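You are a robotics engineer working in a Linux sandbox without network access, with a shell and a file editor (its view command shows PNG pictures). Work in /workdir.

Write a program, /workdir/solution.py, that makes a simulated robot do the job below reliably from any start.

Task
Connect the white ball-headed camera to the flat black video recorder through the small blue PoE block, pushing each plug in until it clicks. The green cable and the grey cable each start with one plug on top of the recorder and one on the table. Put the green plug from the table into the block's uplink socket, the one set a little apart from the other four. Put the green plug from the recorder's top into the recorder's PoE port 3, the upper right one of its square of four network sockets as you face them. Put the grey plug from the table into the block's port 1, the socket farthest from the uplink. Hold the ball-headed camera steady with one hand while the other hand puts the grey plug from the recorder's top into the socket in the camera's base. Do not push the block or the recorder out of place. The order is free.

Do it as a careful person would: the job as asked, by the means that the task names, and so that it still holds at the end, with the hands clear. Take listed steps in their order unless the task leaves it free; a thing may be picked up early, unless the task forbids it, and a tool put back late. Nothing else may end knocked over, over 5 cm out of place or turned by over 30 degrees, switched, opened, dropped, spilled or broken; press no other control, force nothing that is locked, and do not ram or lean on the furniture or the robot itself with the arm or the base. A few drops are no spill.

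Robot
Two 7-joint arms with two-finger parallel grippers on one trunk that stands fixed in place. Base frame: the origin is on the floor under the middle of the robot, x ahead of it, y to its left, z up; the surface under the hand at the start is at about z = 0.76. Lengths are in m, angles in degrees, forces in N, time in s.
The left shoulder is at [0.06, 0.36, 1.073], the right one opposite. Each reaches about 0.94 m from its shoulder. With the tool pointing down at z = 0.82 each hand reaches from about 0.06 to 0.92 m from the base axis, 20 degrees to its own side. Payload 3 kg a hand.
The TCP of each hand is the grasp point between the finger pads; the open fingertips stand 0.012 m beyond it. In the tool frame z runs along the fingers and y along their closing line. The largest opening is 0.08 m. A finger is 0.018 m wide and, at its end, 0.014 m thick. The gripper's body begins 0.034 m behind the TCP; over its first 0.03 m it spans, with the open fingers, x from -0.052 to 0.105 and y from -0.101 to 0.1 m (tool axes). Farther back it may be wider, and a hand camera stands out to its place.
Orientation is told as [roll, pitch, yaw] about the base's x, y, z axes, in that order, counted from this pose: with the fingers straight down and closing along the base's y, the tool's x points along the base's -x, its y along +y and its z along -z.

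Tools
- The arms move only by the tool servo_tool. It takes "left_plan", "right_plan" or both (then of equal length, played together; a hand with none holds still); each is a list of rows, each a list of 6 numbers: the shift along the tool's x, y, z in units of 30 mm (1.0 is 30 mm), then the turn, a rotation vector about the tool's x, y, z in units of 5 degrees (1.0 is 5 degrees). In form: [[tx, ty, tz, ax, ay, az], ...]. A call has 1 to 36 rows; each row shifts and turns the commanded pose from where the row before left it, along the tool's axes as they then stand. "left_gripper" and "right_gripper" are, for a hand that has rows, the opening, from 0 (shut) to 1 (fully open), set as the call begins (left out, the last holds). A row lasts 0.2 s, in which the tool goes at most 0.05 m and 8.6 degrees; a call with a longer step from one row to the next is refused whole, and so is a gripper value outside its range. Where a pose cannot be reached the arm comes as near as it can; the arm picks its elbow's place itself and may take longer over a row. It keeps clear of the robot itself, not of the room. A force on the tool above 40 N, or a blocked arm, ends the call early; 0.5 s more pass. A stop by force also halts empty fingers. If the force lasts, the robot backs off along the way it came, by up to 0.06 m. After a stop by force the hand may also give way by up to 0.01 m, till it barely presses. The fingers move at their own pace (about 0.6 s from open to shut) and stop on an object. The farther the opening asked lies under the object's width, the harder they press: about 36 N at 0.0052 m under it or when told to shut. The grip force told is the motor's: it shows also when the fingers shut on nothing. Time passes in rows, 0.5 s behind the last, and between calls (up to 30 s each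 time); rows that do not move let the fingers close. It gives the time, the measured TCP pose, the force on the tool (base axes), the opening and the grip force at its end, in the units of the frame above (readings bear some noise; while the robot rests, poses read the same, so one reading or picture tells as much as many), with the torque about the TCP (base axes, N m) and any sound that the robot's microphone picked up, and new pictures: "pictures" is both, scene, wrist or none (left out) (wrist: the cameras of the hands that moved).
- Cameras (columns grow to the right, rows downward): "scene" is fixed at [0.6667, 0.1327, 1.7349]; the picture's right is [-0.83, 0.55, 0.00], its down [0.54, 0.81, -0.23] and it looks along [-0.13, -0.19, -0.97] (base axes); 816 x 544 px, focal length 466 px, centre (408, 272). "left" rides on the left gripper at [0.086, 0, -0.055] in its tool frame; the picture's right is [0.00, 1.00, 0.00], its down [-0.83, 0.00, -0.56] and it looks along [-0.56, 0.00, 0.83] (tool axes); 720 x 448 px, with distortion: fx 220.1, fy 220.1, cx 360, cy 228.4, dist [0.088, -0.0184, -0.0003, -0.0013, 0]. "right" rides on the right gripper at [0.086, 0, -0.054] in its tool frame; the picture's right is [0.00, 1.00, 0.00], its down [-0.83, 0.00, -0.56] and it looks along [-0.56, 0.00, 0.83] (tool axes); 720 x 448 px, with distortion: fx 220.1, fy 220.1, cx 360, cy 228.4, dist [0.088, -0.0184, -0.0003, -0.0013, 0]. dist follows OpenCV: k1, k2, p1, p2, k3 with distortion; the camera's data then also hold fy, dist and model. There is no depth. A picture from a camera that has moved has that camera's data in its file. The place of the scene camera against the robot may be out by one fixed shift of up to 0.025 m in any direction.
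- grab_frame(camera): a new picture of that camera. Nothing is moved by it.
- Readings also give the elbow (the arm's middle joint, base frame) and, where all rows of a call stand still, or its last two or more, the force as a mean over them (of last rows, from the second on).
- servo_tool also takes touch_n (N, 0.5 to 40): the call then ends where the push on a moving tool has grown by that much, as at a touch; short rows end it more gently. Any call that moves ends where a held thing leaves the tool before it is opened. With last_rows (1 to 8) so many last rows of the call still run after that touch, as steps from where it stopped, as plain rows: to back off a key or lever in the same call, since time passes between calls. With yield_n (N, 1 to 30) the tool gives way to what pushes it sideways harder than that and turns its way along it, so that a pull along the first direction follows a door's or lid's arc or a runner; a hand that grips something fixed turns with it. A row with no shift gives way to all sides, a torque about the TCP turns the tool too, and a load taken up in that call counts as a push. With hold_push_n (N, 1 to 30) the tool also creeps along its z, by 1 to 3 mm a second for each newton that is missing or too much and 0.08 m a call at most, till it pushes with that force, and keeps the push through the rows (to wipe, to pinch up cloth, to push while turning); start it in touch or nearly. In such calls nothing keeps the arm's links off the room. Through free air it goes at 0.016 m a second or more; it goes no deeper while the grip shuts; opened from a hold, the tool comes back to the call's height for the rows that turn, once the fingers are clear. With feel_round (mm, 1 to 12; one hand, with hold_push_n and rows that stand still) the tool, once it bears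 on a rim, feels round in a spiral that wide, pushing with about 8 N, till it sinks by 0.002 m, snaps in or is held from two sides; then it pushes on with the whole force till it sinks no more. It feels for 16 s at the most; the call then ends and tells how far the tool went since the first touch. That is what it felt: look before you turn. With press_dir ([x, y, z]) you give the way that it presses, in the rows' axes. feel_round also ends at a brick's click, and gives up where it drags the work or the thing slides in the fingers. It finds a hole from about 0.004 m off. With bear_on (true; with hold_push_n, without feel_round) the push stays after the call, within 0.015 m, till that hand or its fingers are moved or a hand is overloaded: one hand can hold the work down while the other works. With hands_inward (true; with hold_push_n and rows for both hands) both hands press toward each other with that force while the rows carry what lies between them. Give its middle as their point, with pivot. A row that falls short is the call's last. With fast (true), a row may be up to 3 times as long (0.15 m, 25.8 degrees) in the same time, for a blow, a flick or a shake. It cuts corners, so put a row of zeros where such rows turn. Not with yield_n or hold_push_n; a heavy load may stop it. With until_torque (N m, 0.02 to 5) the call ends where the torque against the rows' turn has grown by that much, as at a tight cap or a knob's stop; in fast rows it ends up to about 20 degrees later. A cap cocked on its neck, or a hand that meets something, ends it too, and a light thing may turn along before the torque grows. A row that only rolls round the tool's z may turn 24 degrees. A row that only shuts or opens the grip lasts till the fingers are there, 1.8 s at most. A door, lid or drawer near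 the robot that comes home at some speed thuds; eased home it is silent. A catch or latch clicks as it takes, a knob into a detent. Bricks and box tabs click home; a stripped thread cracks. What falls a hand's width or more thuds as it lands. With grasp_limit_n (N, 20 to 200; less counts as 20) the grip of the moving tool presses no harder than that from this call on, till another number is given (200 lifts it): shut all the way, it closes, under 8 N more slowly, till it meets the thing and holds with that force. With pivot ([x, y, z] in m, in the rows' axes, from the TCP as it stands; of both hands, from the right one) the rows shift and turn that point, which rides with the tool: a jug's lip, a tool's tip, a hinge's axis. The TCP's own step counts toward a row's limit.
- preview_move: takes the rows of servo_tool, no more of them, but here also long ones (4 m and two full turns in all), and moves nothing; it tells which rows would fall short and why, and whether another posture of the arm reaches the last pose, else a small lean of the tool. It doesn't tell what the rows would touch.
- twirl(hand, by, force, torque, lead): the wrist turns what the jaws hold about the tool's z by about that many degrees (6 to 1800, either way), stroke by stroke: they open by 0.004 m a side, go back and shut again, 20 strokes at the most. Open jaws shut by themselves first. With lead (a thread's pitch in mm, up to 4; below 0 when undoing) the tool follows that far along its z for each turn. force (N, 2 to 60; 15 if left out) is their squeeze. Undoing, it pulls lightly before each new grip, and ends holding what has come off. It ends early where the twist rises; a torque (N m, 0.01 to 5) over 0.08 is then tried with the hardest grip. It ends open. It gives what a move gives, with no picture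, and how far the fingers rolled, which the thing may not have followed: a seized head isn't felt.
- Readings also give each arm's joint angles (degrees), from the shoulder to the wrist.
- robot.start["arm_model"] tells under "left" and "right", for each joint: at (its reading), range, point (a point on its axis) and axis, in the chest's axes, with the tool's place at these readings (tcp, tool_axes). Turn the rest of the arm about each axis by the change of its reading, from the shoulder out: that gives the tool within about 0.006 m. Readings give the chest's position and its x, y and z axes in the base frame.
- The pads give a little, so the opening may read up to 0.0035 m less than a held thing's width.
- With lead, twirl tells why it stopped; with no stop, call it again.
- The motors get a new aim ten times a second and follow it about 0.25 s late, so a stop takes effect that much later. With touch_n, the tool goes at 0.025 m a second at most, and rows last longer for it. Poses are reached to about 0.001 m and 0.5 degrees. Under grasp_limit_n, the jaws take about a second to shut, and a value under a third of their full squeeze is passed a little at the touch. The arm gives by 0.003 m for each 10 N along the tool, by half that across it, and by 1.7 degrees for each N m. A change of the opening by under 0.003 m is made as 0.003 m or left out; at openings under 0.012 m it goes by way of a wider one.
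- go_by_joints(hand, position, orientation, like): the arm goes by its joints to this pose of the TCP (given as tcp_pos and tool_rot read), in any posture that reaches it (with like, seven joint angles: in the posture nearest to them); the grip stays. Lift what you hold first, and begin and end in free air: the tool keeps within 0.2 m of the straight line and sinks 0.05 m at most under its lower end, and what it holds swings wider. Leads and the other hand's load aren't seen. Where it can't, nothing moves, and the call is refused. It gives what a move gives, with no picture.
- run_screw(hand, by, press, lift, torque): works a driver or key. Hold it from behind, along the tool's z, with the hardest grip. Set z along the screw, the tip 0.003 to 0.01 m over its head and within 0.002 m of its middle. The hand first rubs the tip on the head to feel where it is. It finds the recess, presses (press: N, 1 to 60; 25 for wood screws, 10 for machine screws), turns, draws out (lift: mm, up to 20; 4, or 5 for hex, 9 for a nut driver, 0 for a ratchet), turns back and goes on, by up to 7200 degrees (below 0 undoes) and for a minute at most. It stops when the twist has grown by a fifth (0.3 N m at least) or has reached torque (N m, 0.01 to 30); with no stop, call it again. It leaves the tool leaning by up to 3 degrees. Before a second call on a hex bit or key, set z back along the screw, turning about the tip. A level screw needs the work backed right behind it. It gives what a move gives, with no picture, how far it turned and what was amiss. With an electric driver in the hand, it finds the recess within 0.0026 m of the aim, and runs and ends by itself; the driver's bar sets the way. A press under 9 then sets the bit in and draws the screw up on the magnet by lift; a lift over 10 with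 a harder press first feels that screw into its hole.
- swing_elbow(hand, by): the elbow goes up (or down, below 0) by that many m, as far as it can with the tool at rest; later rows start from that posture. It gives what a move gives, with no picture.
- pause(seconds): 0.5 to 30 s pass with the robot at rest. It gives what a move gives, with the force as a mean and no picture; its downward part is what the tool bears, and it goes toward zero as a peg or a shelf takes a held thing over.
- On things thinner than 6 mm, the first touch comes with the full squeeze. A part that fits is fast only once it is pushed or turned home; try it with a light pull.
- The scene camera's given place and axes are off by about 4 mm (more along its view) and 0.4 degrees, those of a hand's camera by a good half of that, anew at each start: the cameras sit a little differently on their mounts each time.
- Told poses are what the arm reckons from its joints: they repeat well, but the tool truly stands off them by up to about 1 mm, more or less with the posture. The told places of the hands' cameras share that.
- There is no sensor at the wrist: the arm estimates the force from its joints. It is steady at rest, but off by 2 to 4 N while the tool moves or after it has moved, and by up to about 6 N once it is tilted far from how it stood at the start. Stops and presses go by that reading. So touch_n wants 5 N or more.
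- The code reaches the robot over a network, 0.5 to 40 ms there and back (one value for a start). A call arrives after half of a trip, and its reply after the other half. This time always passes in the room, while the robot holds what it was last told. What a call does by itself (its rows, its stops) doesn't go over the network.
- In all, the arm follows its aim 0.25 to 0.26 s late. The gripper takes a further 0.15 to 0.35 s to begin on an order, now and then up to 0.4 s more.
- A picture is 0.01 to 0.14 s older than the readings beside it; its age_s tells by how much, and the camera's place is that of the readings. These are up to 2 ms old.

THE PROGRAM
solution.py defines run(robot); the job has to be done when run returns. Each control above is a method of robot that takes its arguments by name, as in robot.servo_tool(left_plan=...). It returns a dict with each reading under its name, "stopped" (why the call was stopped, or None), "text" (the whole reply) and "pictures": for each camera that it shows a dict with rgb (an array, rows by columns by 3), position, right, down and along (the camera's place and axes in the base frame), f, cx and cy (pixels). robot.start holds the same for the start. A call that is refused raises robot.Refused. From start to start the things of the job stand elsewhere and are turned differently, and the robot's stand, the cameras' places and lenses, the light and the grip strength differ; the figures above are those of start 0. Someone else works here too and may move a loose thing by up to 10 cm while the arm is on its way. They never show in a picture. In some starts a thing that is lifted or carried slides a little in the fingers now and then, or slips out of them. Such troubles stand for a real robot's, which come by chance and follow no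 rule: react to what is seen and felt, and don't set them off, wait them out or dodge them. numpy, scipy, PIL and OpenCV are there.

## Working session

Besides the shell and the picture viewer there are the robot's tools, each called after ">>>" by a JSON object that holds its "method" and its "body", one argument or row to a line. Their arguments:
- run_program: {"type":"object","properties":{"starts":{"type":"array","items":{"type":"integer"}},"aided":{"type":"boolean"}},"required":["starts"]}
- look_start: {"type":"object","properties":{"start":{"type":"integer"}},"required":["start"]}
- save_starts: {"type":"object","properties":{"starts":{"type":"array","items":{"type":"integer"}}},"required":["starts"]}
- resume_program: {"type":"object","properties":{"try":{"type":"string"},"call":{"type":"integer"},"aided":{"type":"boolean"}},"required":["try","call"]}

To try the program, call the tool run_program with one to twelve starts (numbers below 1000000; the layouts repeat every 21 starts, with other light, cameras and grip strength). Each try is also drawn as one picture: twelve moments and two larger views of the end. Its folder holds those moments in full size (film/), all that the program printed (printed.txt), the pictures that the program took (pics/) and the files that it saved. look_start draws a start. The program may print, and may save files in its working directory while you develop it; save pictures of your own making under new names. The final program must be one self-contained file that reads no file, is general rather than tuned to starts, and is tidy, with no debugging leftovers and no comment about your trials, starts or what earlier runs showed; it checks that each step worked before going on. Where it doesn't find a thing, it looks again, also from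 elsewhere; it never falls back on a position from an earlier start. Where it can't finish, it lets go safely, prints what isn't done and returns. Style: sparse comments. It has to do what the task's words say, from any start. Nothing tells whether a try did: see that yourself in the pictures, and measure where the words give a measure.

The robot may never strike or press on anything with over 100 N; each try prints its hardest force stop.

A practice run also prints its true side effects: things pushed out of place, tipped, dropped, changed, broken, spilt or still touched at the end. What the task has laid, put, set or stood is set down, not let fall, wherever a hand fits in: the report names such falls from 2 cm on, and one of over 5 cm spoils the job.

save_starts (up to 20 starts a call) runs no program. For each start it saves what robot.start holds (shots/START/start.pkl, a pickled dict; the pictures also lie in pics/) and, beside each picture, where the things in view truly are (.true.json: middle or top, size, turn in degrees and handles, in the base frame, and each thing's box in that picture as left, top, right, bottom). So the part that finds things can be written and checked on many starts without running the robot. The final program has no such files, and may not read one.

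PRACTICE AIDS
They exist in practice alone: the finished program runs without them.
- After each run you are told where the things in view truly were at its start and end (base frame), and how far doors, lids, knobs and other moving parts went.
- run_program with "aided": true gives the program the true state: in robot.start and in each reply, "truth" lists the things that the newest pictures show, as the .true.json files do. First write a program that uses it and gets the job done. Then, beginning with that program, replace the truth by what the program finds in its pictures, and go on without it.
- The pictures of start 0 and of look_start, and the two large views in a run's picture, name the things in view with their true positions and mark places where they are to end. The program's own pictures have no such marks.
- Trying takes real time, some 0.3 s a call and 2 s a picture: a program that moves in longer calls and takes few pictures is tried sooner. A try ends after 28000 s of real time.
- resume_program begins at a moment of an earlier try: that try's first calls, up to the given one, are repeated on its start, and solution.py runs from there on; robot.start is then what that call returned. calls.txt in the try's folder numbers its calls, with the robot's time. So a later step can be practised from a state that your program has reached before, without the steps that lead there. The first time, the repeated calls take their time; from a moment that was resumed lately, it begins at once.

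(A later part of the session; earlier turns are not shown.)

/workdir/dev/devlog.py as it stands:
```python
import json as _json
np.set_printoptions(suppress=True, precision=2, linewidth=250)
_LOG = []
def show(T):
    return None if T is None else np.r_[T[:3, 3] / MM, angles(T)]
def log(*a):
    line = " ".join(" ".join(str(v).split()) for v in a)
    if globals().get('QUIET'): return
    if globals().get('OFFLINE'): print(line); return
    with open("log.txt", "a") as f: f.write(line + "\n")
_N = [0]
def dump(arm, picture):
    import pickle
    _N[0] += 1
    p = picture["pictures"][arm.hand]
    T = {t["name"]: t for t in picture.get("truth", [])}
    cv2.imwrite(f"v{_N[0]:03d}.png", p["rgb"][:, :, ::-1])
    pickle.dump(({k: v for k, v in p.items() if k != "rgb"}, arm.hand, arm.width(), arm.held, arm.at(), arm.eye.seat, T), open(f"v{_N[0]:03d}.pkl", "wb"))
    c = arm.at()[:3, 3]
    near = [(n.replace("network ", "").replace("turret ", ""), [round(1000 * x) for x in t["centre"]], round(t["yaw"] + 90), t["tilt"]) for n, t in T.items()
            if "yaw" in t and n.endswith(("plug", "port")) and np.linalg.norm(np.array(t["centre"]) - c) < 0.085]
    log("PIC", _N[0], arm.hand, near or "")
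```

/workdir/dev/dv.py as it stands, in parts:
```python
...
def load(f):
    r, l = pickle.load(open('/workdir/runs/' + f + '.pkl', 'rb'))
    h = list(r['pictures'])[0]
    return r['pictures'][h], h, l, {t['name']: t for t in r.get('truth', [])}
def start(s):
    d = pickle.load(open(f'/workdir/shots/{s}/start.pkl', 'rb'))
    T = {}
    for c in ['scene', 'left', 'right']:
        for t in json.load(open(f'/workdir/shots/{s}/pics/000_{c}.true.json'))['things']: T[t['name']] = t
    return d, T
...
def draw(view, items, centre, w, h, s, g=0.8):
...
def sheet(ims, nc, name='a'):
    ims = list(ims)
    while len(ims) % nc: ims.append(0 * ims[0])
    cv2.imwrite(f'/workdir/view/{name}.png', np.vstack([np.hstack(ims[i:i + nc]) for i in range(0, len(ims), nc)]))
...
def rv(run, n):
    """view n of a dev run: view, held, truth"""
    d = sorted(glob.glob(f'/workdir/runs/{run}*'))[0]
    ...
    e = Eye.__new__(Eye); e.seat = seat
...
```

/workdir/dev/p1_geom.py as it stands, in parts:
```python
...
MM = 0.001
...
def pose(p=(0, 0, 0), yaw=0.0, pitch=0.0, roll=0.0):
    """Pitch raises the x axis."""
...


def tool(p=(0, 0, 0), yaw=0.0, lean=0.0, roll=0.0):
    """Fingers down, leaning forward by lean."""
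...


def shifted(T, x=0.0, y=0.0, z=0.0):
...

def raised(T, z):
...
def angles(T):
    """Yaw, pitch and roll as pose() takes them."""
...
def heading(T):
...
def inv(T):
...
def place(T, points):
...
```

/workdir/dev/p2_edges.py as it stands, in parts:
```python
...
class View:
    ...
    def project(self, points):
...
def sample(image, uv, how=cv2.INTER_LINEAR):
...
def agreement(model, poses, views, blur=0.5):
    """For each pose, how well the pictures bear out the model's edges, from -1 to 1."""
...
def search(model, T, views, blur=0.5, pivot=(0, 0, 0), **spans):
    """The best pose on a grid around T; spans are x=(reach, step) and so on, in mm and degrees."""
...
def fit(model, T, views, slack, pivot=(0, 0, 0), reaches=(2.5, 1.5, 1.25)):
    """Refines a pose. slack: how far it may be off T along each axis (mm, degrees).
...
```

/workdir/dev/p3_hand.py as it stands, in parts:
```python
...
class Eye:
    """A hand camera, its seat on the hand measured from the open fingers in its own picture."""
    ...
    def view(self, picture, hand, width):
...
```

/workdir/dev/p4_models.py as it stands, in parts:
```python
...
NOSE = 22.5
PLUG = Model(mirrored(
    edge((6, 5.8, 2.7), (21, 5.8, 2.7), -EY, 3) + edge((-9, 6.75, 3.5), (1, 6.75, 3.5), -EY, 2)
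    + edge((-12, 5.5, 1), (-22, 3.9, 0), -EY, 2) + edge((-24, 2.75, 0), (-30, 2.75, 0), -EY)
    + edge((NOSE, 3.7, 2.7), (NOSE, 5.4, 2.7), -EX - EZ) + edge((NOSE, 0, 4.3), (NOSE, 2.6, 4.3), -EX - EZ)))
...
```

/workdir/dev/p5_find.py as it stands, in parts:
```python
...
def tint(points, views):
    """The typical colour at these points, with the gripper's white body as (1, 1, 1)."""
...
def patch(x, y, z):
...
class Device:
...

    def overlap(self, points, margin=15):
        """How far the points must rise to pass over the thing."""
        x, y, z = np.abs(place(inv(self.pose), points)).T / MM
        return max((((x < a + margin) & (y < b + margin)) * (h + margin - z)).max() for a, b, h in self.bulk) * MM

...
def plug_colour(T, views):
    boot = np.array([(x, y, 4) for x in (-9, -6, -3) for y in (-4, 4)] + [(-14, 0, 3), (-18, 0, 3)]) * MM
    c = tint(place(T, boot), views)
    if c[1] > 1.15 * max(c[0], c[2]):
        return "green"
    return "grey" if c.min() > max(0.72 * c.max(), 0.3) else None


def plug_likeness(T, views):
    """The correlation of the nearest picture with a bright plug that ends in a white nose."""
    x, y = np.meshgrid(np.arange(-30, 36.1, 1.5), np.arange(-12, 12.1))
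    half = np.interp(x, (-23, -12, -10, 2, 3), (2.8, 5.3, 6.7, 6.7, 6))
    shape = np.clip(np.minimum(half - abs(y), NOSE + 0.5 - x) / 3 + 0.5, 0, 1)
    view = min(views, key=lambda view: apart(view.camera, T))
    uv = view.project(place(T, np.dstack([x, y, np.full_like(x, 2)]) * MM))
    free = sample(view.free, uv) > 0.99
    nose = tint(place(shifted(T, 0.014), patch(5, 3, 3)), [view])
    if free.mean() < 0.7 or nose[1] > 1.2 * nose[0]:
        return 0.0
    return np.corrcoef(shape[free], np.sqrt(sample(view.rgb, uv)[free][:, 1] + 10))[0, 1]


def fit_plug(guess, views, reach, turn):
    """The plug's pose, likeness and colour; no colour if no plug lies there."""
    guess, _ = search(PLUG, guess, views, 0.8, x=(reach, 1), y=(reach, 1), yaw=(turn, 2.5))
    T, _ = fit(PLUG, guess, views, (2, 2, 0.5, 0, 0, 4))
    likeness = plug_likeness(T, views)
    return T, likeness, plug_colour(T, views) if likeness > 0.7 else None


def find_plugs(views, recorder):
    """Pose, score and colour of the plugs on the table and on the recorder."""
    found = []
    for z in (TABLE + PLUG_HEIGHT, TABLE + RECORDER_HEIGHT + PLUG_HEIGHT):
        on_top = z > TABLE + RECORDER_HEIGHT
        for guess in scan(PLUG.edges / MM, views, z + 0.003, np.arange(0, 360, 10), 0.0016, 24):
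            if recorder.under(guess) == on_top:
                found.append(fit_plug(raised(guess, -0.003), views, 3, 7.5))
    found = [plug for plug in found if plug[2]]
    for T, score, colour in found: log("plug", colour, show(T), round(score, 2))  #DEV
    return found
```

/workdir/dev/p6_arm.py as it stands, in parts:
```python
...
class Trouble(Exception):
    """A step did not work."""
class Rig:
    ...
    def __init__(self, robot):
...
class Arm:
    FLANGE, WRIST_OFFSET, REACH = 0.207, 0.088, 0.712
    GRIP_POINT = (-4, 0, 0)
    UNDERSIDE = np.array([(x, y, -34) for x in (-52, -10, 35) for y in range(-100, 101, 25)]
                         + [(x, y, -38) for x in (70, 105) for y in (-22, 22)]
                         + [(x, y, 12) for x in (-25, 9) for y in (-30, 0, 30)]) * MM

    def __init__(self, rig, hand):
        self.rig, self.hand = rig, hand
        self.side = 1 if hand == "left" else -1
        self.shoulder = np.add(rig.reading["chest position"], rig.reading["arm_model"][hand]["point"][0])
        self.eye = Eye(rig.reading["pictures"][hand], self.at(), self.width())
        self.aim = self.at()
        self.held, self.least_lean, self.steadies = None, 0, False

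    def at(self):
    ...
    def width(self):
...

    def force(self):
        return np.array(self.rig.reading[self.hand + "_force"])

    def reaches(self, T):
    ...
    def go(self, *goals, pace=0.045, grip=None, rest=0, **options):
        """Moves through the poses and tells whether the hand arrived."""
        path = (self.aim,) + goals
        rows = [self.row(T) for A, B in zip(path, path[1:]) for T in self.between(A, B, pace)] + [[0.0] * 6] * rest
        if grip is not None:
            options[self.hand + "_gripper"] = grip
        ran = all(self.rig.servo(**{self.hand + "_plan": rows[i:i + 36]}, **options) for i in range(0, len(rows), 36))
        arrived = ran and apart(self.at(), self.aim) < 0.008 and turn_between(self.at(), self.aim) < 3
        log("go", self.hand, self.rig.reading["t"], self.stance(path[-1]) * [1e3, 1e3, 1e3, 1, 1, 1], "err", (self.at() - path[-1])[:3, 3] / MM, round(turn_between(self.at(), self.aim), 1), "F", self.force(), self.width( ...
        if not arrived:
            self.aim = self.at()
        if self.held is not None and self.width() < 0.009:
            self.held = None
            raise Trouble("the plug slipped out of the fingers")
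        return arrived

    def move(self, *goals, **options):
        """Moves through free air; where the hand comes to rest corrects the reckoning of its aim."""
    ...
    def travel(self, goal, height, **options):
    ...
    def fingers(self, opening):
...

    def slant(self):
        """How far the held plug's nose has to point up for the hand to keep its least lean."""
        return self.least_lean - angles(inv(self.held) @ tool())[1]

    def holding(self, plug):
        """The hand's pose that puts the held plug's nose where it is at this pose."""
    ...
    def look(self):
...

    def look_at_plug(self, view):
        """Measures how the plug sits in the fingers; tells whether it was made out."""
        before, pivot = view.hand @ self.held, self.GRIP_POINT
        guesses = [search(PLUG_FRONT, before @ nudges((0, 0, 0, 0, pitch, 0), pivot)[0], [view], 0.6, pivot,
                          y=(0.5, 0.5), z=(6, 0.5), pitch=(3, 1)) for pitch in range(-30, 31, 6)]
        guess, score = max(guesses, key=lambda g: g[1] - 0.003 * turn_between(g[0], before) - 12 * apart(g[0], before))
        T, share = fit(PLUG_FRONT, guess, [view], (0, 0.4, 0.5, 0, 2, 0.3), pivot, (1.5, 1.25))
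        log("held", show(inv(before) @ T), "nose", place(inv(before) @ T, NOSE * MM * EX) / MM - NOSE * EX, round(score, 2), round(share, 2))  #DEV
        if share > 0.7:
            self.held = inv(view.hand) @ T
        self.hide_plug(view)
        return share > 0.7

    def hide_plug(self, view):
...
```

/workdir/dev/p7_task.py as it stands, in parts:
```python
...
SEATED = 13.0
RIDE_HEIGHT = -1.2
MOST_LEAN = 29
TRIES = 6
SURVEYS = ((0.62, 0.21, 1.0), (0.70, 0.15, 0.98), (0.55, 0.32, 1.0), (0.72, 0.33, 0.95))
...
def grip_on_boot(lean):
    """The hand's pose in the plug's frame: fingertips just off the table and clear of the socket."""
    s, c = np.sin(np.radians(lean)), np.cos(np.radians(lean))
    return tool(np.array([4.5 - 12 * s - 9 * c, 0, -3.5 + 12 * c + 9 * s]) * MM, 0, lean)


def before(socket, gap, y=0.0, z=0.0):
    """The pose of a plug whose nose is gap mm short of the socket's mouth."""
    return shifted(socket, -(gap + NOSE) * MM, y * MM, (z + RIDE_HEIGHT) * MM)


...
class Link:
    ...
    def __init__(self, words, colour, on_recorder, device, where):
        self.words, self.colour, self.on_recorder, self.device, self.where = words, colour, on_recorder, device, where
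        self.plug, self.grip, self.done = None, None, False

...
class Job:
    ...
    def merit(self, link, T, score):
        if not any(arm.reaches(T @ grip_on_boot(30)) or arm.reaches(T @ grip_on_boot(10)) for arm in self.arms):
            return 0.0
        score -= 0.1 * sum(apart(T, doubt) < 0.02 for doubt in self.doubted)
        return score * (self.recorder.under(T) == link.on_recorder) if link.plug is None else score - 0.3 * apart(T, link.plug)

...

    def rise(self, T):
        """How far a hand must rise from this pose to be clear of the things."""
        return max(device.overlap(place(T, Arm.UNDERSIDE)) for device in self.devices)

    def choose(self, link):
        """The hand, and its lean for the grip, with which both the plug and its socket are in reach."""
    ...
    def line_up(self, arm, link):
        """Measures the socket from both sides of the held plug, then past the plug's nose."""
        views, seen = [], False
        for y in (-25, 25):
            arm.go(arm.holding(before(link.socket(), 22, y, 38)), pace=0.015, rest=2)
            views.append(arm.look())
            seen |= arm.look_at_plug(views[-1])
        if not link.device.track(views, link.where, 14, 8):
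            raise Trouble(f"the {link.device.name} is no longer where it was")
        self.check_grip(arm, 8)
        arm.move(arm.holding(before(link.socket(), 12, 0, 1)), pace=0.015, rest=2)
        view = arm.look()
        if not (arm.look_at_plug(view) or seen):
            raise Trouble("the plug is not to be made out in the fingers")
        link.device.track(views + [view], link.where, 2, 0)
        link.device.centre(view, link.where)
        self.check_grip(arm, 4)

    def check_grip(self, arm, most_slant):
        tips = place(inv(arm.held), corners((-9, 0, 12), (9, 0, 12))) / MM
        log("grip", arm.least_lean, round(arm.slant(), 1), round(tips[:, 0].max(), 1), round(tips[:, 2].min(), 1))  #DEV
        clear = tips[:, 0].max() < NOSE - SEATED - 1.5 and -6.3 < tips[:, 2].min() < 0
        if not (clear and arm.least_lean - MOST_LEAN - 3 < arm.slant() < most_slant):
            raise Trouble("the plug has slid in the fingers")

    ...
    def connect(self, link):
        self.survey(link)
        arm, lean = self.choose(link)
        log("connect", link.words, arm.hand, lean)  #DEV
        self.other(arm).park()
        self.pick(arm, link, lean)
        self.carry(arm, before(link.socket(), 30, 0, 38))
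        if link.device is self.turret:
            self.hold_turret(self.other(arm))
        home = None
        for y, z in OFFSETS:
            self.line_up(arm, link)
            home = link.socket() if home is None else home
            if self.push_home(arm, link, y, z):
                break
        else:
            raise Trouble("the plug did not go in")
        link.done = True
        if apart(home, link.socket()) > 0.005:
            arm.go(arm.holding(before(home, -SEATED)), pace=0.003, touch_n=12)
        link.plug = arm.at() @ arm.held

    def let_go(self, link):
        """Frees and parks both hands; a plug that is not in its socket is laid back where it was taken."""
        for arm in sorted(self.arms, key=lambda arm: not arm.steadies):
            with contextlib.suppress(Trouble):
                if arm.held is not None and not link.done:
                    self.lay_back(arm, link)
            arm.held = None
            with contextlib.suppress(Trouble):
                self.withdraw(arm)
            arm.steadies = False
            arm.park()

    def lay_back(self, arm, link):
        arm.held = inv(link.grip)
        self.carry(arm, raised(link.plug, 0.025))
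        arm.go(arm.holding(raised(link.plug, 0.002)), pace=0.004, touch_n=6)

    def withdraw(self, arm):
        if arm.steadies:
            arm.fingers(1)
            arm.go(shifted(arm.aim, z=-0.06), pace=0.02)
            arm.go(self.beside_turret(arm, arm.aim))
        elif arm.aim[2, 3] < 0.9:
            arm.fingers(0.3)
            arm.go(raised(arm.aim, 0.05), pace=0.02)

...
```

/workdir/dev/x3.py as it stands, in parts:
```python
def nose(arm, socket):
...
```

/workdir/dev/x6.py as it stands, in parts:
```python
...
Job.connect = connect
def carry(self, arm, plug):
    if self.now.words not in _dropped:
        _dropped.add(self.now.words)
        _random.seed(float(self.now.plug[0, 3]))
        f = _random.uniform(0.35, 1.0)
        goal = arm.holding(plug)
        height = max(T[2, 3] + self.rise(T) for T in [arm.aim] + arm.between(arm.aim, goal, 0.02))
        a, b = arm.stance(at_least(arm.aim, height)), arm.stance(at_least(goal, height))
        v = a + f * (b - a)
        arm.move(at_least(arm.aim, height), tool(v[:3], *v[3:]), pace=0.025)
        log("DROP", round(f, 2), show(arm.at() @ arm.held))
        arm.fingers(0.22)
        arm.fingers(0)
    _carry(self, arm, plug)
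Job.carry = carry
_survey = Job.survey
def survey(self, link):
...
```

```bash
cd /workdir; cat > dev/t_b.py <<'EOF'
exec(open('/workdir/dev/dv.py').read())
ims=[]
for s in (1,10,14,4,2,8):
    L=open(f'/workdir/runs/019_start{s}/log.txt').read().splitlines()
    cs=[i for i,l in enumerate(L) if l.startswith('connect')]
    for key,name in (('port 3','first green network plug'),('camera','first grey network plug')):
        c=[i for i in cs if key in L[i]]
        if len(c)<2: ims.append(np.zeros((300,360,3),np.uint8)); continue
        j=next((k for k in range(c[1],len(L)) if L[k].startswith('PIC')))
        n=int(L[j].split()[1]); v,held,T=rv(f'019_start{s}' if s!=1 else '019_start1/',n) if 0 else (None,None,None)
        d=f'/workdir/runs/019_start{s}'
        p, hand, w, held, told, seat, T = pickle.load(open(f'{d}/v{n:03d}.pkl', 'rb')); p['rgb'] = cv2.imread(f'{d}/v{n:03d}.png')[:, :, ::-1]
        e = Eye.__new__(Eye); e.seat = seat; v=e.view(p,told,w)
        t=T.get(name)
        print(s,key,n,L[j+1][:90],t and (t['centre'],t['yaw']+90,t['tilt'],t['foot_top_z']),T.get(name+' latch',{}).get('axis'))
        c=v.project(np.array(t['centre'])) if t else (360,224)
        ims.append(draw(v,[],c,180,150,2,0.7))
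sheet(ims,4)
EOF
python3 dev/t_b.py
```

```text
1 port 3 47 pick [ 602.21 -310.13 765.25 48.94 0. 0. ] 0.63 None ([0.6, -0.312, 0.769], 46.0, 99, [0.758, 0.78]) [0.64, -0.63, 0.43]
1 camera 50 pick [721.47 -79.01 765.05 74.66 -0. 0. ] 0.97 grey ([0.721, -0.079, 0.766], 74.0, 85, [0.758, 0.774]) [0.94, -0.27, -0.2]
10 port 3 39 pick [ 624.79 -245.01 765.08 61.22 -0. 0. ] 0.68 None ([0.624, -0.245, 0.767], 62.0, 91, [0.76, 0.775]) [0.78, -0.42, 0.46]
10 camera 42 pick [597.76 24.97 765.84 29.72 -0. -0. ] 0.81 grey ([0.598, 0.025, 0.766], 30.0, 85, [0.758, 0.775]) [0.48, -0.84, 0.26]
14 port 3 39 pick [ 619.55 -288.42 765.12 57.82 -0. 0. ] 0.69 None ([0.619, -0.288, 0.768], 58.0, 92, [0.759, 0.776]) [0.75, -0.47, 0.47]
14 camera 42 pick [ 655.82 -100.88 765.41 22.8 -0. -0. ] 0.92 grey ([0.657, -0.101, 0.768], 23.0, 83, [0.759, 0.776]) [0.39, -0.91, 0.11]
4 port 3 45 pick [ 705. -265.52 765.07 48.97 0. 0. ] 0.68 None ([0.703, -0.266, 0.769], 46.0, 99, [0.758, 0.78]) [0.64, -0.63, 0.44]
2 port 3 39 pick [ 605.75 -166.94 765.22 55.08 -0. -0. ] 0.74 green ([0.605, -0.169, 0.769], 48.0, 99, [0.758, 0.78]) [0.67, -0.6, 0.44]
2 camera 46 pick [624.42 47.91 765.94 25.91 -0. -0. ] 0.96 grey ([0.625, 0.048, 0.766], 27.0, 85, [0.758, 0.775]) [0.44, -0.86, 0.26]
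8 port 3 39 pick [ 624.33 -346.35 765.43 63.36 -0. -0. ] 0.77 green ([0.625, -0.347, 0.767], 62.0, 90, [0.76, 0.775]) [0.78, -0.42, 0.46]
8 camera 46 pick [649.34 102.36 765.61 -17.86 -0. -0. ] 0.86 grey ([0.651, 0.1, 0.767], -18.0, 89, [0.759, 0.776]) [-0.27, -0.83, 0.49]
```

View /workdir/view/a.png

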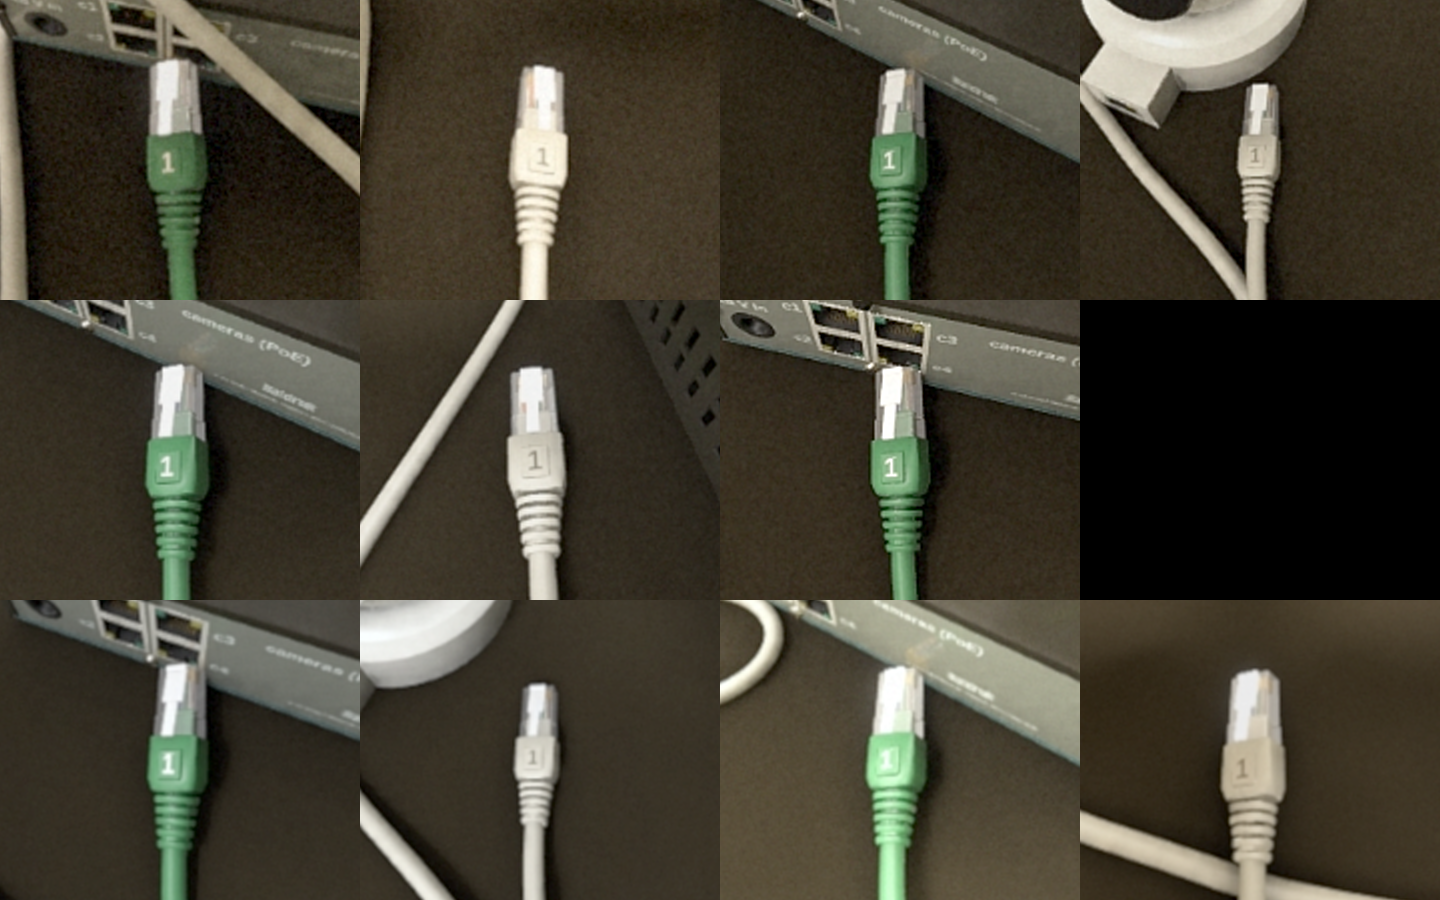

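```bash
cd /workdir; f(){ n=$(grep -n "TROUBLE $2" runs/019_start$1/log.txt | head -1 | cut -d: -f1); echo "== $1"; awk -v n=$n -v k=$3 'NR>=n-k && NR<=n' runs/019_start$1/log.txt | cut -c1-200; }; f 1 "the right hand" 4; f 8 "the fingers" 5; f 10 "the camera" 21 | grep -v "go left";  f 10 "the plug has slid" 22 | grep -v "^go"; f 2 "the plug is not to be" 24 | grep -v "^go"
```

```text
== 1
PIC 50 right [('first grey plug', [721, -79, 766], 74, 85)]
pick [721.47 -79.01 765.05 74.66 -0. 0. ] 0.97 grey
go right 338.1 [719.3 -86.92 789.98 74.66 21. 0. ] err [ 0.3 -1.18 3.12] 1.3 F [-1.2 -1.5 7.1] 0.0316 0.0    
go right 339.6 [719.3 -86.92 775.98 74.66 21. 0. ] err [ 1. -1.68 14.82] 2.8 F [-0.7 0.5 1.5] 0.0316 0.2 stopped in row 5 (right hand): the force on the tool changed by as much as was asked; the comma
TROUBLE the right hand was stopped on its way
== 8
PIC 46 left [('first grey plug', [651, 100, 767], -18, 89)]
pick [649.34 102.36 765.61 -17.86 -0. -0. ] 0.86 grey
go left 325.1 [641.03 105.03 790.79 -17.86 25. -0. ] err [-0.43 0.37 -0.09] 0.2 F [1.4 0.3 0.1] 0.032 0.0    
go left 326.8 [641.03 105.03 776.79 -17.86 25. -0. ] err [ 0.37 -0.33 0.01] 0.1 F [ 0.9 1.3 -0.2] 0.032 0.0    
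go left 328.5 [641.03 105.08 776.73 -17.89 25.04 0.01] err [ 0.37 -0.38 -0.03] 0.1 F [ 0.9 1.2 -0.2] 0.0147 28.4    
TROUBLE the fingers did not close on the plug's boot
== 10
pick [597.76 24.97 765.84 29.72 -0. -0. ] 0.81 grey
go right 300.4 [590.18 20.65 791.02 29.72 25. -0. ] err [ 0.12 -0.45 0.08] 0.2 F [0.7 1. 1.1] 0.0319 0.1    
go right 302.1 [590.18 20.65 777.02 29.72 25. -0. ] err [-0.08 0.75 0.38] 0.2 F [ 1.2 -0.5 0.9] 0.0319 0.0    
go right 304.0 [590.12 20.67 777.02 29.69 24.98 0.05] err [-0.02 0.63 0.38] 0.2 F [ 0.9 -0.5 0.9] 0.0121 37.1    
PIC 43 right [('first grey plug', [598, 26, 765], 30, 85), ('camera port', [591, 77, 771], 9, 90)]
held [-0.01 -0.16 -0.74 -0.06 -4.23 -0. ] nose [-0.07 -0.18 -2.4 ] 0.65 0.82
go right 307.8 [521.48 66.11 819.52 8.77 29.13 0.21] err [0.12 0.29 0.18] 0.2 F [1. 0.9 0.5] 0.0121 37.4    
PIC 44 left 
hold [645.8 85.51 760.43 8.84 -0. 0. ] 1.0 20
go right 326.0 [534.36 43.03 819.38 8.78 29.13 0.21] err [ 0.24 -0.23 0.62] 0.2 F [0.3 0.1 1.3] 0.0121 37.0    
PIC 45 right [('first grey plug', [545, 44, 808], 9, 90), ('camera port', [591, 77, 771], 8, 90)]
held [ 0.15 0.03 -1.23 -0.02 5.29 0. ] nose [0.05 0.02 0.85] 0.6 0.6
go right 328.2 [526.67 92.44 819.38 8.78 29.13 0.21] err [-0.07 -0.14 0.62] 0.2 F [ 0.6 -1.4 0.6] 0.0121 37.2    
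PIC 46 right [('first grey plug', [537, 94, 808], 9, 90), ('camera port', [591, 77, 771], 8, 90)]
held [-0. 0.02 -0.03 -0.01 0.03 0. ] nose [-0. 0.02 -0.01] 0.51 0.76
track camera [578.98 74.44 772.63 9.91 -0.11 0.02] 0.49 2
TROUBLE the camera is no longer where it was
== 10
pick [589.23 19.96 765.4 11.88 -0. -0. ] 0.91 grey
PIC 53 right [('first grey plug', [590, 20, 767], 11, 84), ('camera port', [591, 77, 771], 8, 90)]
held [ 0.2 -0.32 1.73 0.03 -4.83 0. ] nose [ 0.12 -0.31 -0.16] 0.59 0.72
PIC 54 left 
hold [645.51 85.65 760.38 8.69 -0. 0. ] 1.0 20
PIC 55 right [('first grey plug', [544, 45, 808], 9, 89), ('camera port', [591, 77, 771], 9, 90)]
held [-0. 0.09 -0. 0.01 0.24 -0. ] nose [-0. 0.09 0.09] 0.54 0.72
PIC 56 right [('first grey plug', [537, 94, 808], 9, 88), ('camera port', [591, 77, 771], 9, 90)]
held [ 0.04 0.02 0.17 -0. -4.12 -0. ] nose [-0.02 0.02 -1.45] 0.42 0.88
track camera [581.87 75.77 771.09 8.32 -0.3 -0.05] 0.67 2
grip 15 -18.8 3.9 -7.2
TROUBLE the plug has slid in the fingers
== 2
PIC 47 right [('first grey plug', [625, 48, 765], 25, 87)]
held [-0. -0.59 -0.88 -0.04 -0.56 0. ] nose [-0. -0.6 -1.1] 0.64 0.61
PIC 48 left 
hold [661.78 135.97 760.68 6.02 -0. -0. ] 1.0 20
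PIC 49 right [('first grey plug', [558, 100, 807], 5, 87), ('camera port', [607, 130, 771], 6, 90)]
held [ 0. -0.14 -0.97 -0.03 -0.44 -0. ] nose [ 0. -0.16 -1.15] 0.62 0.55
PIC 50 right [('first grey plug', [553, 150, 807], 6, 87), ('camera port', [607, 130, 771], 6, 90)]
held [ 0. -0.29 -0.97 -0.08 -0.54 -0. ] nose [ 0. -0.32 -1.18] 0.57 0.59
track camera [597.83 128.17 771.31 6.5 -0.3 -0.1 ] 0.53 2
grip 15 -10.0 4.6 -3.1
PIC 51 right [('first grey plug', [564, 124, 770], 6, 87), ('camera port', [607, 130, 771], 6, 90)]
held [-0. -0.34 -0.84 -0.06 -0.36 0. ] nose [-0. -0.37 -0.98] 0.67 0.59
TROUBLE the plug is not to be made out in the fingers
```

```bash
cd /workdir; cat > dev/t_c.py <<'EOF'
exec(open('/workdir/dev/dv.py').read())
QUIET=True
def rvd(d,n):
    p, hand, w, held, told, seat, T = pickle.load(open(f'{d}/v{n:03d}.pkl', 'rb')); p['rgb'] = cv2.imread(f'{d}/v{n:03d}.png')[:, :, ::-1]
    e = Eye.__new__(Eye); e.seat = seat; return e.view(p,told,w),held,T,w
rows=[]
for d in sorted(glob.glob('/workdir/runs/01[789]_*')):
    L=open(d+'/log.txt').read().splitlines()
    for i,l in enumerate(L):
        if l.startswith('connect'): name={'uplink':'second green','1':'second grey','3':'first green','camera':'first grey'}[l.split()[-3]]+' network plug'; first=True
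        if l.startswith('held') and first:
            first=False; n=int(L[i-1].split()[1])
            p, hand, w, held, told, seat, T = pickle.load(open(f'{d}/v{n:03d}.pkl', 'rb'))
            a=T.get(name+' latch',{}).get('axis'); gf=float(re.search(r'F \[[^\]]*\] (\S+) (\S+)',L[i-2]).group(2))
            rows.append((d[-14:],n,w*1000,gf,np.degrees(np.arcsin(a[2])) if a else np.nan,float(l.split()[-1])))
R=np.array([r[2:] for r in rows]); print(len(R),'width pct',np.percentile(R[:,0],[0,5,50,95,100]))
for r in rows:
    if r[2]>12.75 or abs(r[4])>1.5 or r[5]<0.75: print(r[0],r[1],np.array(r[2:]))
EOF
python3 dev/t_c.py
```

```text
99 width pct [12.  12.2 12.5 12.6 12.6]
ns/017_start33 4 [12.   39.2   0.57  0.59]
ns/017_start33 42 [12.6  38.5  -2.87  1.  ]
ns/017_start33 54 [12.2  38.7  -1.72  1.  ]
ns/017_start33 66 [12.4  39.5  -1.72  1.  ]
ns/017_start33 89 [12.4  38.7  -1.72  1.  ]
ns/017_start43 24 [12.6  39.    1.72  1.  ]
uns/018_start3 18 [12.5  41.8   1.72  1.  ]
uns/018_start6 24 [12.5  38.2   1.72  0.87]
ns/019_start10 53 [12.4  36.8  -3.44  0.72]
ns/019_start10 63 [12.4  36.8  -2.87  0.71]
ns/019_start14 4 [12.5  32.4   1.72  1.  ]
ns/019_start14 12 [12.5  32.6   1.72  1.  ]
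ns/019_start14 30 [12.5  33.   -1.72  1.  ]
ns/019_start14 43 [12.1  33.    1.15  0.71]
uns/019_start2 16 [12.4  35.7   0.    0.73]
uns/019_start2 40 [12.6  35.6   3.44  0.94]
uns/019_start2 47 [12.2  36.1  -0.57  0.61]
uns/019_start2 55 [12.2  35.8  -0.57  0.65]
uns/019_start8 40 [12.5  29.2   4.59  0.88]
```

```bash
cd /workdir; cat >> dev/dv.py <<'EOF'
def rvd(d,n):
    p, hand, w, held, told, seat, T = pickle.load(open(f'{d}/v{n:03d}.pkl', 'rb')); p['rgb'] = cv2.imread(f'{d}/v{n:03d}.png')[:, :, ::-1]
    e = Eye.__new__(Eye); e.seat = seat; return e.view(p,told,w),held,T
EOF
cat > dev/t_c.py <<'EOF'
exec(open('/workdir/dev/dv.py').read())
QUIET=True
import multiprocessing as mp
def like(T,view,xmax):
    x, y = np.meshgrid(np.arange(-30, xmax+.1, 1.5), np.arange(-12, 12.1))
    half = np.interp(x, (-23, -12, -10, 2, 3), (2.8, 5.3, 6.7, 6.7, 6))
    shape = np.clip(np.minimum(half - abs(y), NOSE + 0.5 - x) / 3 + 0.5, 0, 1)
    uv = view.project(place(T, np.dstack([x, y, np.full_like(x, 2)]) * MM))
    free = sample(view.free, uv) > 0.99
    if free.mean()<0.7: return 0
    return np.corrcoef(shape[free], np.sqrt(sample(view.rgb, uv)[free][:, 1] + 10))[0, 1]
def feats(guess,v):
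    g,_=search(PLUG,guess,[v],0.8,x=(12,1),y=(12,1),yaw=(25,2.5))
    T,share=fit(PLUG,g,[v],(2,2,0.5,0,0,4))
    return T,[plug_likeness(T,[v]),like(T,v,24),share,agreement(PLUG,T[None],[v],0.8)[0]],plug_colour(T,[v])
def one(a):
    d,n,p=a; v,held,TT=rvd(d,n); rng=np.random.default_rng(n)
    P=pose(np.array(p[:3])*MM,p[3]); out=[]
    tp=[np.array(t['centre']) for k,t in TT.items() if k.endswith('network plug')]
    T,f,c=feats(P,v); out.append((d[-12:],n,min([np.linalg.norm(T[:3,3]-q) for q in tp]+[1])<0.008,c,f))
    for k in range(4):
        G=P@pose((rng.uniform(-.07,.06),rng.uniform(-.06,.06),0),rng.uniform(-30,30)) if k else P@pose((-.035,0,0))
        T,f,c=feats(G,v)
        if c and min([np.linalg.norm(T[:2,3]-q[:2]) for q in tp]+[1])>0.012: out.append((d[-12:],n,False,c,f))
    return out
jobs=[]
for d in sorted(glob.glob('/workdir/runs/01[6789]_*')):
    L=open(d+'/log.txt').read().splitlines()
    for a,b in zip(L,L[1:]):
        if b.startswith('pick'): jobs.append((d,int(a.split()[1]),[float(x) for x in re.search(r'\[(.*)\]',b).group(1).split()]))
with mp.Pool(2) as p: R=sum(p.map(one,jobs),[])
pickle.dump(R,open('/tmp/like.pkl','wb'))
for true in (True,False):
    for c in ('green','grey',None):
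        F=np.array([r[4] for r in R if r[2]==true and r[3]==c])
        if len(F): print(true,c,len(F),'\n',np.percentile(F,[0,3,10,50] if true else [100,97,90,50],axis=0))
EOF
time python3 dev/t_c.py
```

```text
True green 76 
 [[0.63 0.79 0.55 0.72]
 [0.68 0.81 0.65 0.73]
 [0.69 0.81 0.72 0.76]
 [0.89 0.9  1.   0.85]]
True grey 83 
 [[0.81 0.78 0.7  0.8 ]
 [0.84 0.82 0.77 0.82]
 [0.89 0.91 0.8  0.85]
 [0.95 0.95 1.   0.88]]
True None 1 
 [[0.69 0.83 0.7  0.76]
 [0.69 0.83 0.7  0.76]
 [0.69 0.83 0.7  0.76]
 [0.69 0.83 0.7  0.76]]
False green 61 
 [[0.45 0.75 0.57 0.42]
 [0.18 0.7  0.5  0.42]
 [0.07 0.69 0.5  0.41]
 [0.   0.64 0.4  0.38]]
False grey 199 
 [[0.61 0.77 0.71 0.66]
 [0.55 0.68 0.54 0.44]
 [0.48 0.63 0.5  0.41]
 [0.26 0.43 0.31 0.34]]
real	0m48.808s
user	1m30.078s
sys	0m3.910s
```

```bash
cd /workdir; cat > dev/t_a.py <<'EOF'
exec(open('/workdir/dev/dv.py').read())
R=pickle.load(open('/tmp/like.pkl','rb'))
for r in R:
    if r[2] and r[3] is None or not r[2] and r[4][0]+r[4][3]>1.05: print(r[:4],np.array(r[4]))
print(sorted(r[4][0]+r[4][3] for r in R if r[2])[:3])
# colours of true plugs
QUIET=True
C=[]
for d in sorted(glob.glob('/workdir/runs/01[6789]_*')):
    L=open(d+'/log.txt').read().splitlines()
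    for a,b in zip(L,L[1:]):
        if b.startswith('pick'):
            p=[float(x) for x in re.search(r'\[(.*)\]',b).group(1).split()]; v,_,TT=rvd(d,int(a.split()[1])); T=pose(np.array(p[:3])*MM,p[3])
            k=min((k for k in TT if k.endswith('network plug')),key=lambda k:np.linalg.norm(TT[k]['centre']-T[:3,3]))
            boot = np.array([(x, y, 4) for x in (-9, -6, -3) for y in (-4, 4)] + [(-14, 0, 3), (-18, 0, 3)]) * MM
            c=tint(place(T,boot),[v]); n=tint(place(shifted(T, 0.014), patch(5, 3, 3)), [v])
            C.append(('green' in k,c[1]/max(c[0],c[2]),c.min()/c.max(),c.min(),n[1]/n[0],d[-12:],a.split()[1]))
for g in (True,False):
    X=np.array([c[1:5] for c in C if c[0]==g]); print(g,np.percentile(X,[0,5,50,95,100],axis=0).T)
print(sorted([(round(c[1],2),)+c[5:] for c in C if c[0]])[:5])
EOF
python3 dev/t_a.py
```

```text
('/019_start14', 39, np.True_, None) [0.69 0.83 0.7  0.76]
('s/019_start4', 45, False, 'grey') [0.53 0.49 0.7  0.66]
('s/019_start4', 56, False, 'grey') [0.56 0.52 0.6  0.63]
[np.float64(1.3598903508779316), np.float64(1.4027795970727324), np.float64(1.408147136103164)]
True [[1.15 1.21 1.39 1.52 1.54]
 [0.52 0.53 0.58 0.64 0.67]
 [0.3  0.44 0.6  1.02 1.12]
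 [0.97 0.99 1.02 1.09 1.2 ]]
False [[0.83 0.89 0.99 1.01 1.02]
 [0.74 0.84 0.97 0.99 1.  ]
 [0.52 1.   1.53 2.03 3.45]
 [0.89 0.99 1.02 1.08 1.16]]
[(np.float32(1.15), '/019_start14', '39'), (np.float32(1.17), '/019_start14', '53'), (np.float32(1.18), '/019_start14', '50'), (np.float32(1.19), 's/019_start8', '39'), (np.float32(1.22), 's/019_start8', '19')]
```

```bash
cd /workdir; cat > dev/ed.py <<'EOF'
P1,P2,P3,P4,P5,P6,P7=['/workdir/dev/'+f for f in ('p1_geom.py','p2_edges.py','p3_hand.py','p4_models.py','p5_find.py','p6_arm.py','p7_task.py')]
def sub(f, a, b):
    s=open(f).read(); assert s.count(a)==1,(f,a,s.count(a)); open(f,'w').write(s.replace(a,b))
def span(f, a, b, new):
    s=open(f).read(); assert s.count(a)==1,(f,a); i=s.index(a); j=s.index(b,i+1); open(f,'w').write(s[:i]+new+s[j:])
EOF
python3 - <<'EOF'
exec(open('/workdir/dev/ed.py').read())
sub(P5,"c[1] > 1.15 * max(c[0], c[2])","c[1] > 1.1 * max(c[0], c[2])")
sub(P5,"max(0.72 * c.max(), 0.3)","max(0.68 * c.max(), 0.3)")
sub(P5,"nose[1] > 1.2 * nose[0]","nose[1] > 1.28 * nose[0]")
span(P5,"def fit_plug(","def find_plugs(",'''def fit_plug(guess, views, reach, turn):
    """The plug's pose, likeness and colour."""
    guess, _ = search(PLUG, guess, views, 0.8, x=(reach, 1), y=(reach, 1), yaw=(turn, 2.5))
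    T, _ = fit(PLUG, guess, views, (2, 2, 0.5, 0, 0, 4))
    return T, plug_likeness(T, views), plug_colour(T, views)


''')
sub(P5,"    found = [plug for plug in found if plug[2]]\n","    found = [(T, likeness, colour) for T, likeness, colour in found if colour and likeness > 0.66]\n")
sub(P5,"def overlap(self, points, margin=15):","def overlap(self, points, margin):")
span(P6,"    UNDERSIDE = np.array(","    def __init__(self, rig, hand)",'''    BODY = np.array([(x, y, -34) for x in (-52, -10, 35) for y in range(-100, 101, 25)]
                    + [(x, y, -38) for x in (70, 105) for y in (-22, 22)]) * MM
    UNDERSIDE = np.vstack([BODY, np.array([(x, y, 12) for x in (-25, 9) for y in (-30, 0, 30)]) * MM])

''')
sub(P6,'''        if self.held is not None and self.width() < 0.009:
            self.held = None
            raise''','''        if self.held is not None and self.empty():
            raise''')
sub(P6,'''    def force(self):''','''    def empty(self):
        return self.width() < 0.009

    def force(self):''')
sub(P6,'''    def slant(self):
        """How far the held plug's nose has to point up for the hand to keep its least lean."""
        return self.least_lean - angles(inv(self.held) @ tool())[1]
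''','''    def lean_on_plug(self):
        return angles(inv(self.held) @ tool())[1]

    def slant(self):
        """How far the held plug's nose has to point up for the hand to keep its least lean."""
        return self.least_lean - self.lean_on_plug()
''')
sub(P6,"def look_at_plug(self, view):","def look_at_plug(self, view, least=0.7):")
sub(P6,"        if share > 0.7:\n","        if share > least:\n")
sub(P6,"        return share > 0.7\n","        return share > least\n")
sub(P7,"MOST_LEAN = 29\n","LEANS = range(-10, 30)\n")
sub(P7,"-3.5 + 12 * c + 9 * s]","-3.5 + 12 * c + 9 * abs(s)]")
sub(P7,"self.plug, self.grip, self.done = None, None, False","self.plug, self.origin, self.grip, self.done = None, None, None, False")
sub(P7,"        if not any(arm.reaches(T @ grip_on_boot(30)) or arm.reaches(T @ grip_on_boot(10)) for arm in self.arms):\n","        if not any(leans_in_reach(arm, T) for arm in self.arms):\n")
sub(P7,"def before(socket,",'''def leans_in_reach(arm, *plugs):
    return [lean for lean in LEANS if all(arm.reaches(plug @ grip_on_boot(lean)) for plug in plugs)]


def before(socket,''')
span(P7,"    def rise(self","    def carry(",'''    def rise(self, T, parts=Arm.UNDERSIDE, margin=15):
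        """How far a hand must rise from this pose to be clear of the things."""
        return max(device.overlap(place(T, parts), margin) for device in self.devices)

    def choose_arm(self, link):
        socket = link.socket()
        arms = sorted(self.arms, key=lambda arm: np.linalg.norm(socket[:3, 3] - arm.shoulder))
        if link.device is self.turret:
            arms = [self.left if -160 < heading(socket) < -40 else self.right]
        for arm in arms:
            leans = leans_in_reach(arm, before(socket, 2 - SEATED), before(socket, 25))
            if leans and leans_in_reach(arm, link.plug):
                arm.least_lean = max(leans[0], link.device.least_lean)
                return arm
        raise Trouble("no hand reaches both the plug and its socket")

    def choose_lean(self, arm, link, pitch):
        """The lean that keeps the hand off the things and best suits the socket, for a plug that lies so pitched."""
        wish = max(link.device.best_lean, arm.least_lean + 4) + pitch
        return min(leans_in_reach(arm, link.plug), default=wish,
                   key=lambda lean: abs(lean - wish) + 20 * self.rise(link.plug @ grip_on_boot(lean), Arm.BODY, 2) / MM)

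    def pick(self, arm, link):
        above = [link.plug @ tool((x, 0, 0.06)) for x in (0.05, 0.03, 0.01)]
        above = next(filter(arm.reaches, above), raised(link.plug @ grip_on_boot(self.choose_lean(arm, link, 0)), 0.05))
        arm.travel(raised(above, self.rise(above)), 0.9, grip=0.6, rest=2)
        views = [arm.look()]
        plug, likeness, colour = fit_plug(link.plug, views, 12, 25)
        log("pick", show(plug), round(likeness, 2), colour, agreement(PLUG, plug[None], views, 0.8))  #DEV
        if colour != link.colour or likeness + agreement(PLUG, plug[None], views, 0.8)[0] < 1.27:
            self.doubted.append(link.plug)
            raise Trouble("the plug is not where it seemed to be")
        link.plug = plug
        link.origin = plug if link.origin is None else link.origin
        lean = self.choose_lean(arm, link, 0)
        over = raised(plug @ grip_on_boot(lean), 0.045)
        arm.move(raised(over, self.rise(over)), raised(over, -0.028), pace=0.025, grip=0.35, rest=2)
        self.grasp(arm, link, lean)
        pitch = lean - arm.lean_on_plug()
        better = self.choose_lean(arm, link, pitch)
        if (arm.slant() > -3 or pitch < -3) and abs(better - lean) > 2:
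            arm.held = None
            arm.fingers(0.35)
            self.grasp(arm, link, better)
        self.check_grip(arm, 4)

    def grasp(self, arm, link, lean):
        log("grasp", lean)  #DEV
        link.grip = grip_on_boot(lean)
        arm.move(link.plug @ link.grip, pace=0.005, touch_n=12, rest=1)
        arm.fingers(0)
        if not 0.0105 < arm.width() < 0.0165:
            raise Trouble("the fingers did not close on the plug's boot")
        arm.held = inv(arm.at()) @ shifted(link.plug, y=place(inv(link.plug), arm.at()[:3, 3])[1])
        arm.look_at_plug(arm.look())

''')
sub(P7,"if not (arm.look_at_plug(view) or seen):","if not (arm.look_at_plug(view, 0.55) or seen):")
sub(P7,'''        if not (clear and arm.least_lean - MOST_LEAN - 3 < arm.slant() < most_slant):
            raise Trouble("the plug has slid in the fingers")''','''        if not (clear and arm.width() < 0.0138 and arm.slant() < most_slant and arm.lean_on_plug() < LEANS[-1] + 3):
            raise Trouble("the plug sits badly in the fingers")''')
sub(P7,'''        arm, lean = self.choose(link)
        log("connect", link.words, arm.hand, lean)  #DEV
''','''        arm = self.choose_arm(link)
        log("connect", link.words, arm.hand, self.choose_lean(arm, link, 0))  #DEV
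''')
sub(P7,"self.pick(arm, link, lean)","self.pick(arm, link)")
span(P7,"    def lay_back(","    def withdraw(",'''    def lay_back(self, arm, link):
        link.plug = arm.at() @ arm.held
        if not arm.empty():
            arm.held, arm.least_lean = inv(link.grip), LEANS[0]
            self.carry(arm, raised(link.origin, 0.025))
            arm.go(arm.holding(raised(link.origin, 0.002)), pace=0.004, touch_n=6)
            link.plug = link.origin

''')
sub(P7,"laid back where it was taken","laid back where it first lay")
EOF
sed -i 's/^_survey = Job.survey/_survey = Job.survey\nif 0:/; ' /dev/null; python3 - <<'EOF'
s=open('/workdir/dev/x6.py').read()
s=s[:s.index('_survey = Job.survey')].replace("if self.now.words not in _dropped:","if self.now.words not in _dropped and self.now.on_recorder:").replace("_random.seed(float(self.now.plug[0, 3]))","_random.seed(float(self.rig.robot.start['left_tcp_pos'][0]) + len(_dropped))").replace("uniform(0.35, 1.0)","uniform(0.1, 1.0)")
open('/workdir/dev/x6.py','w').write(s)
EOF
python3 dev/build.py x6.py
```

```text
1117 linessed: couldn't edit /dev/null: not a regular file
```

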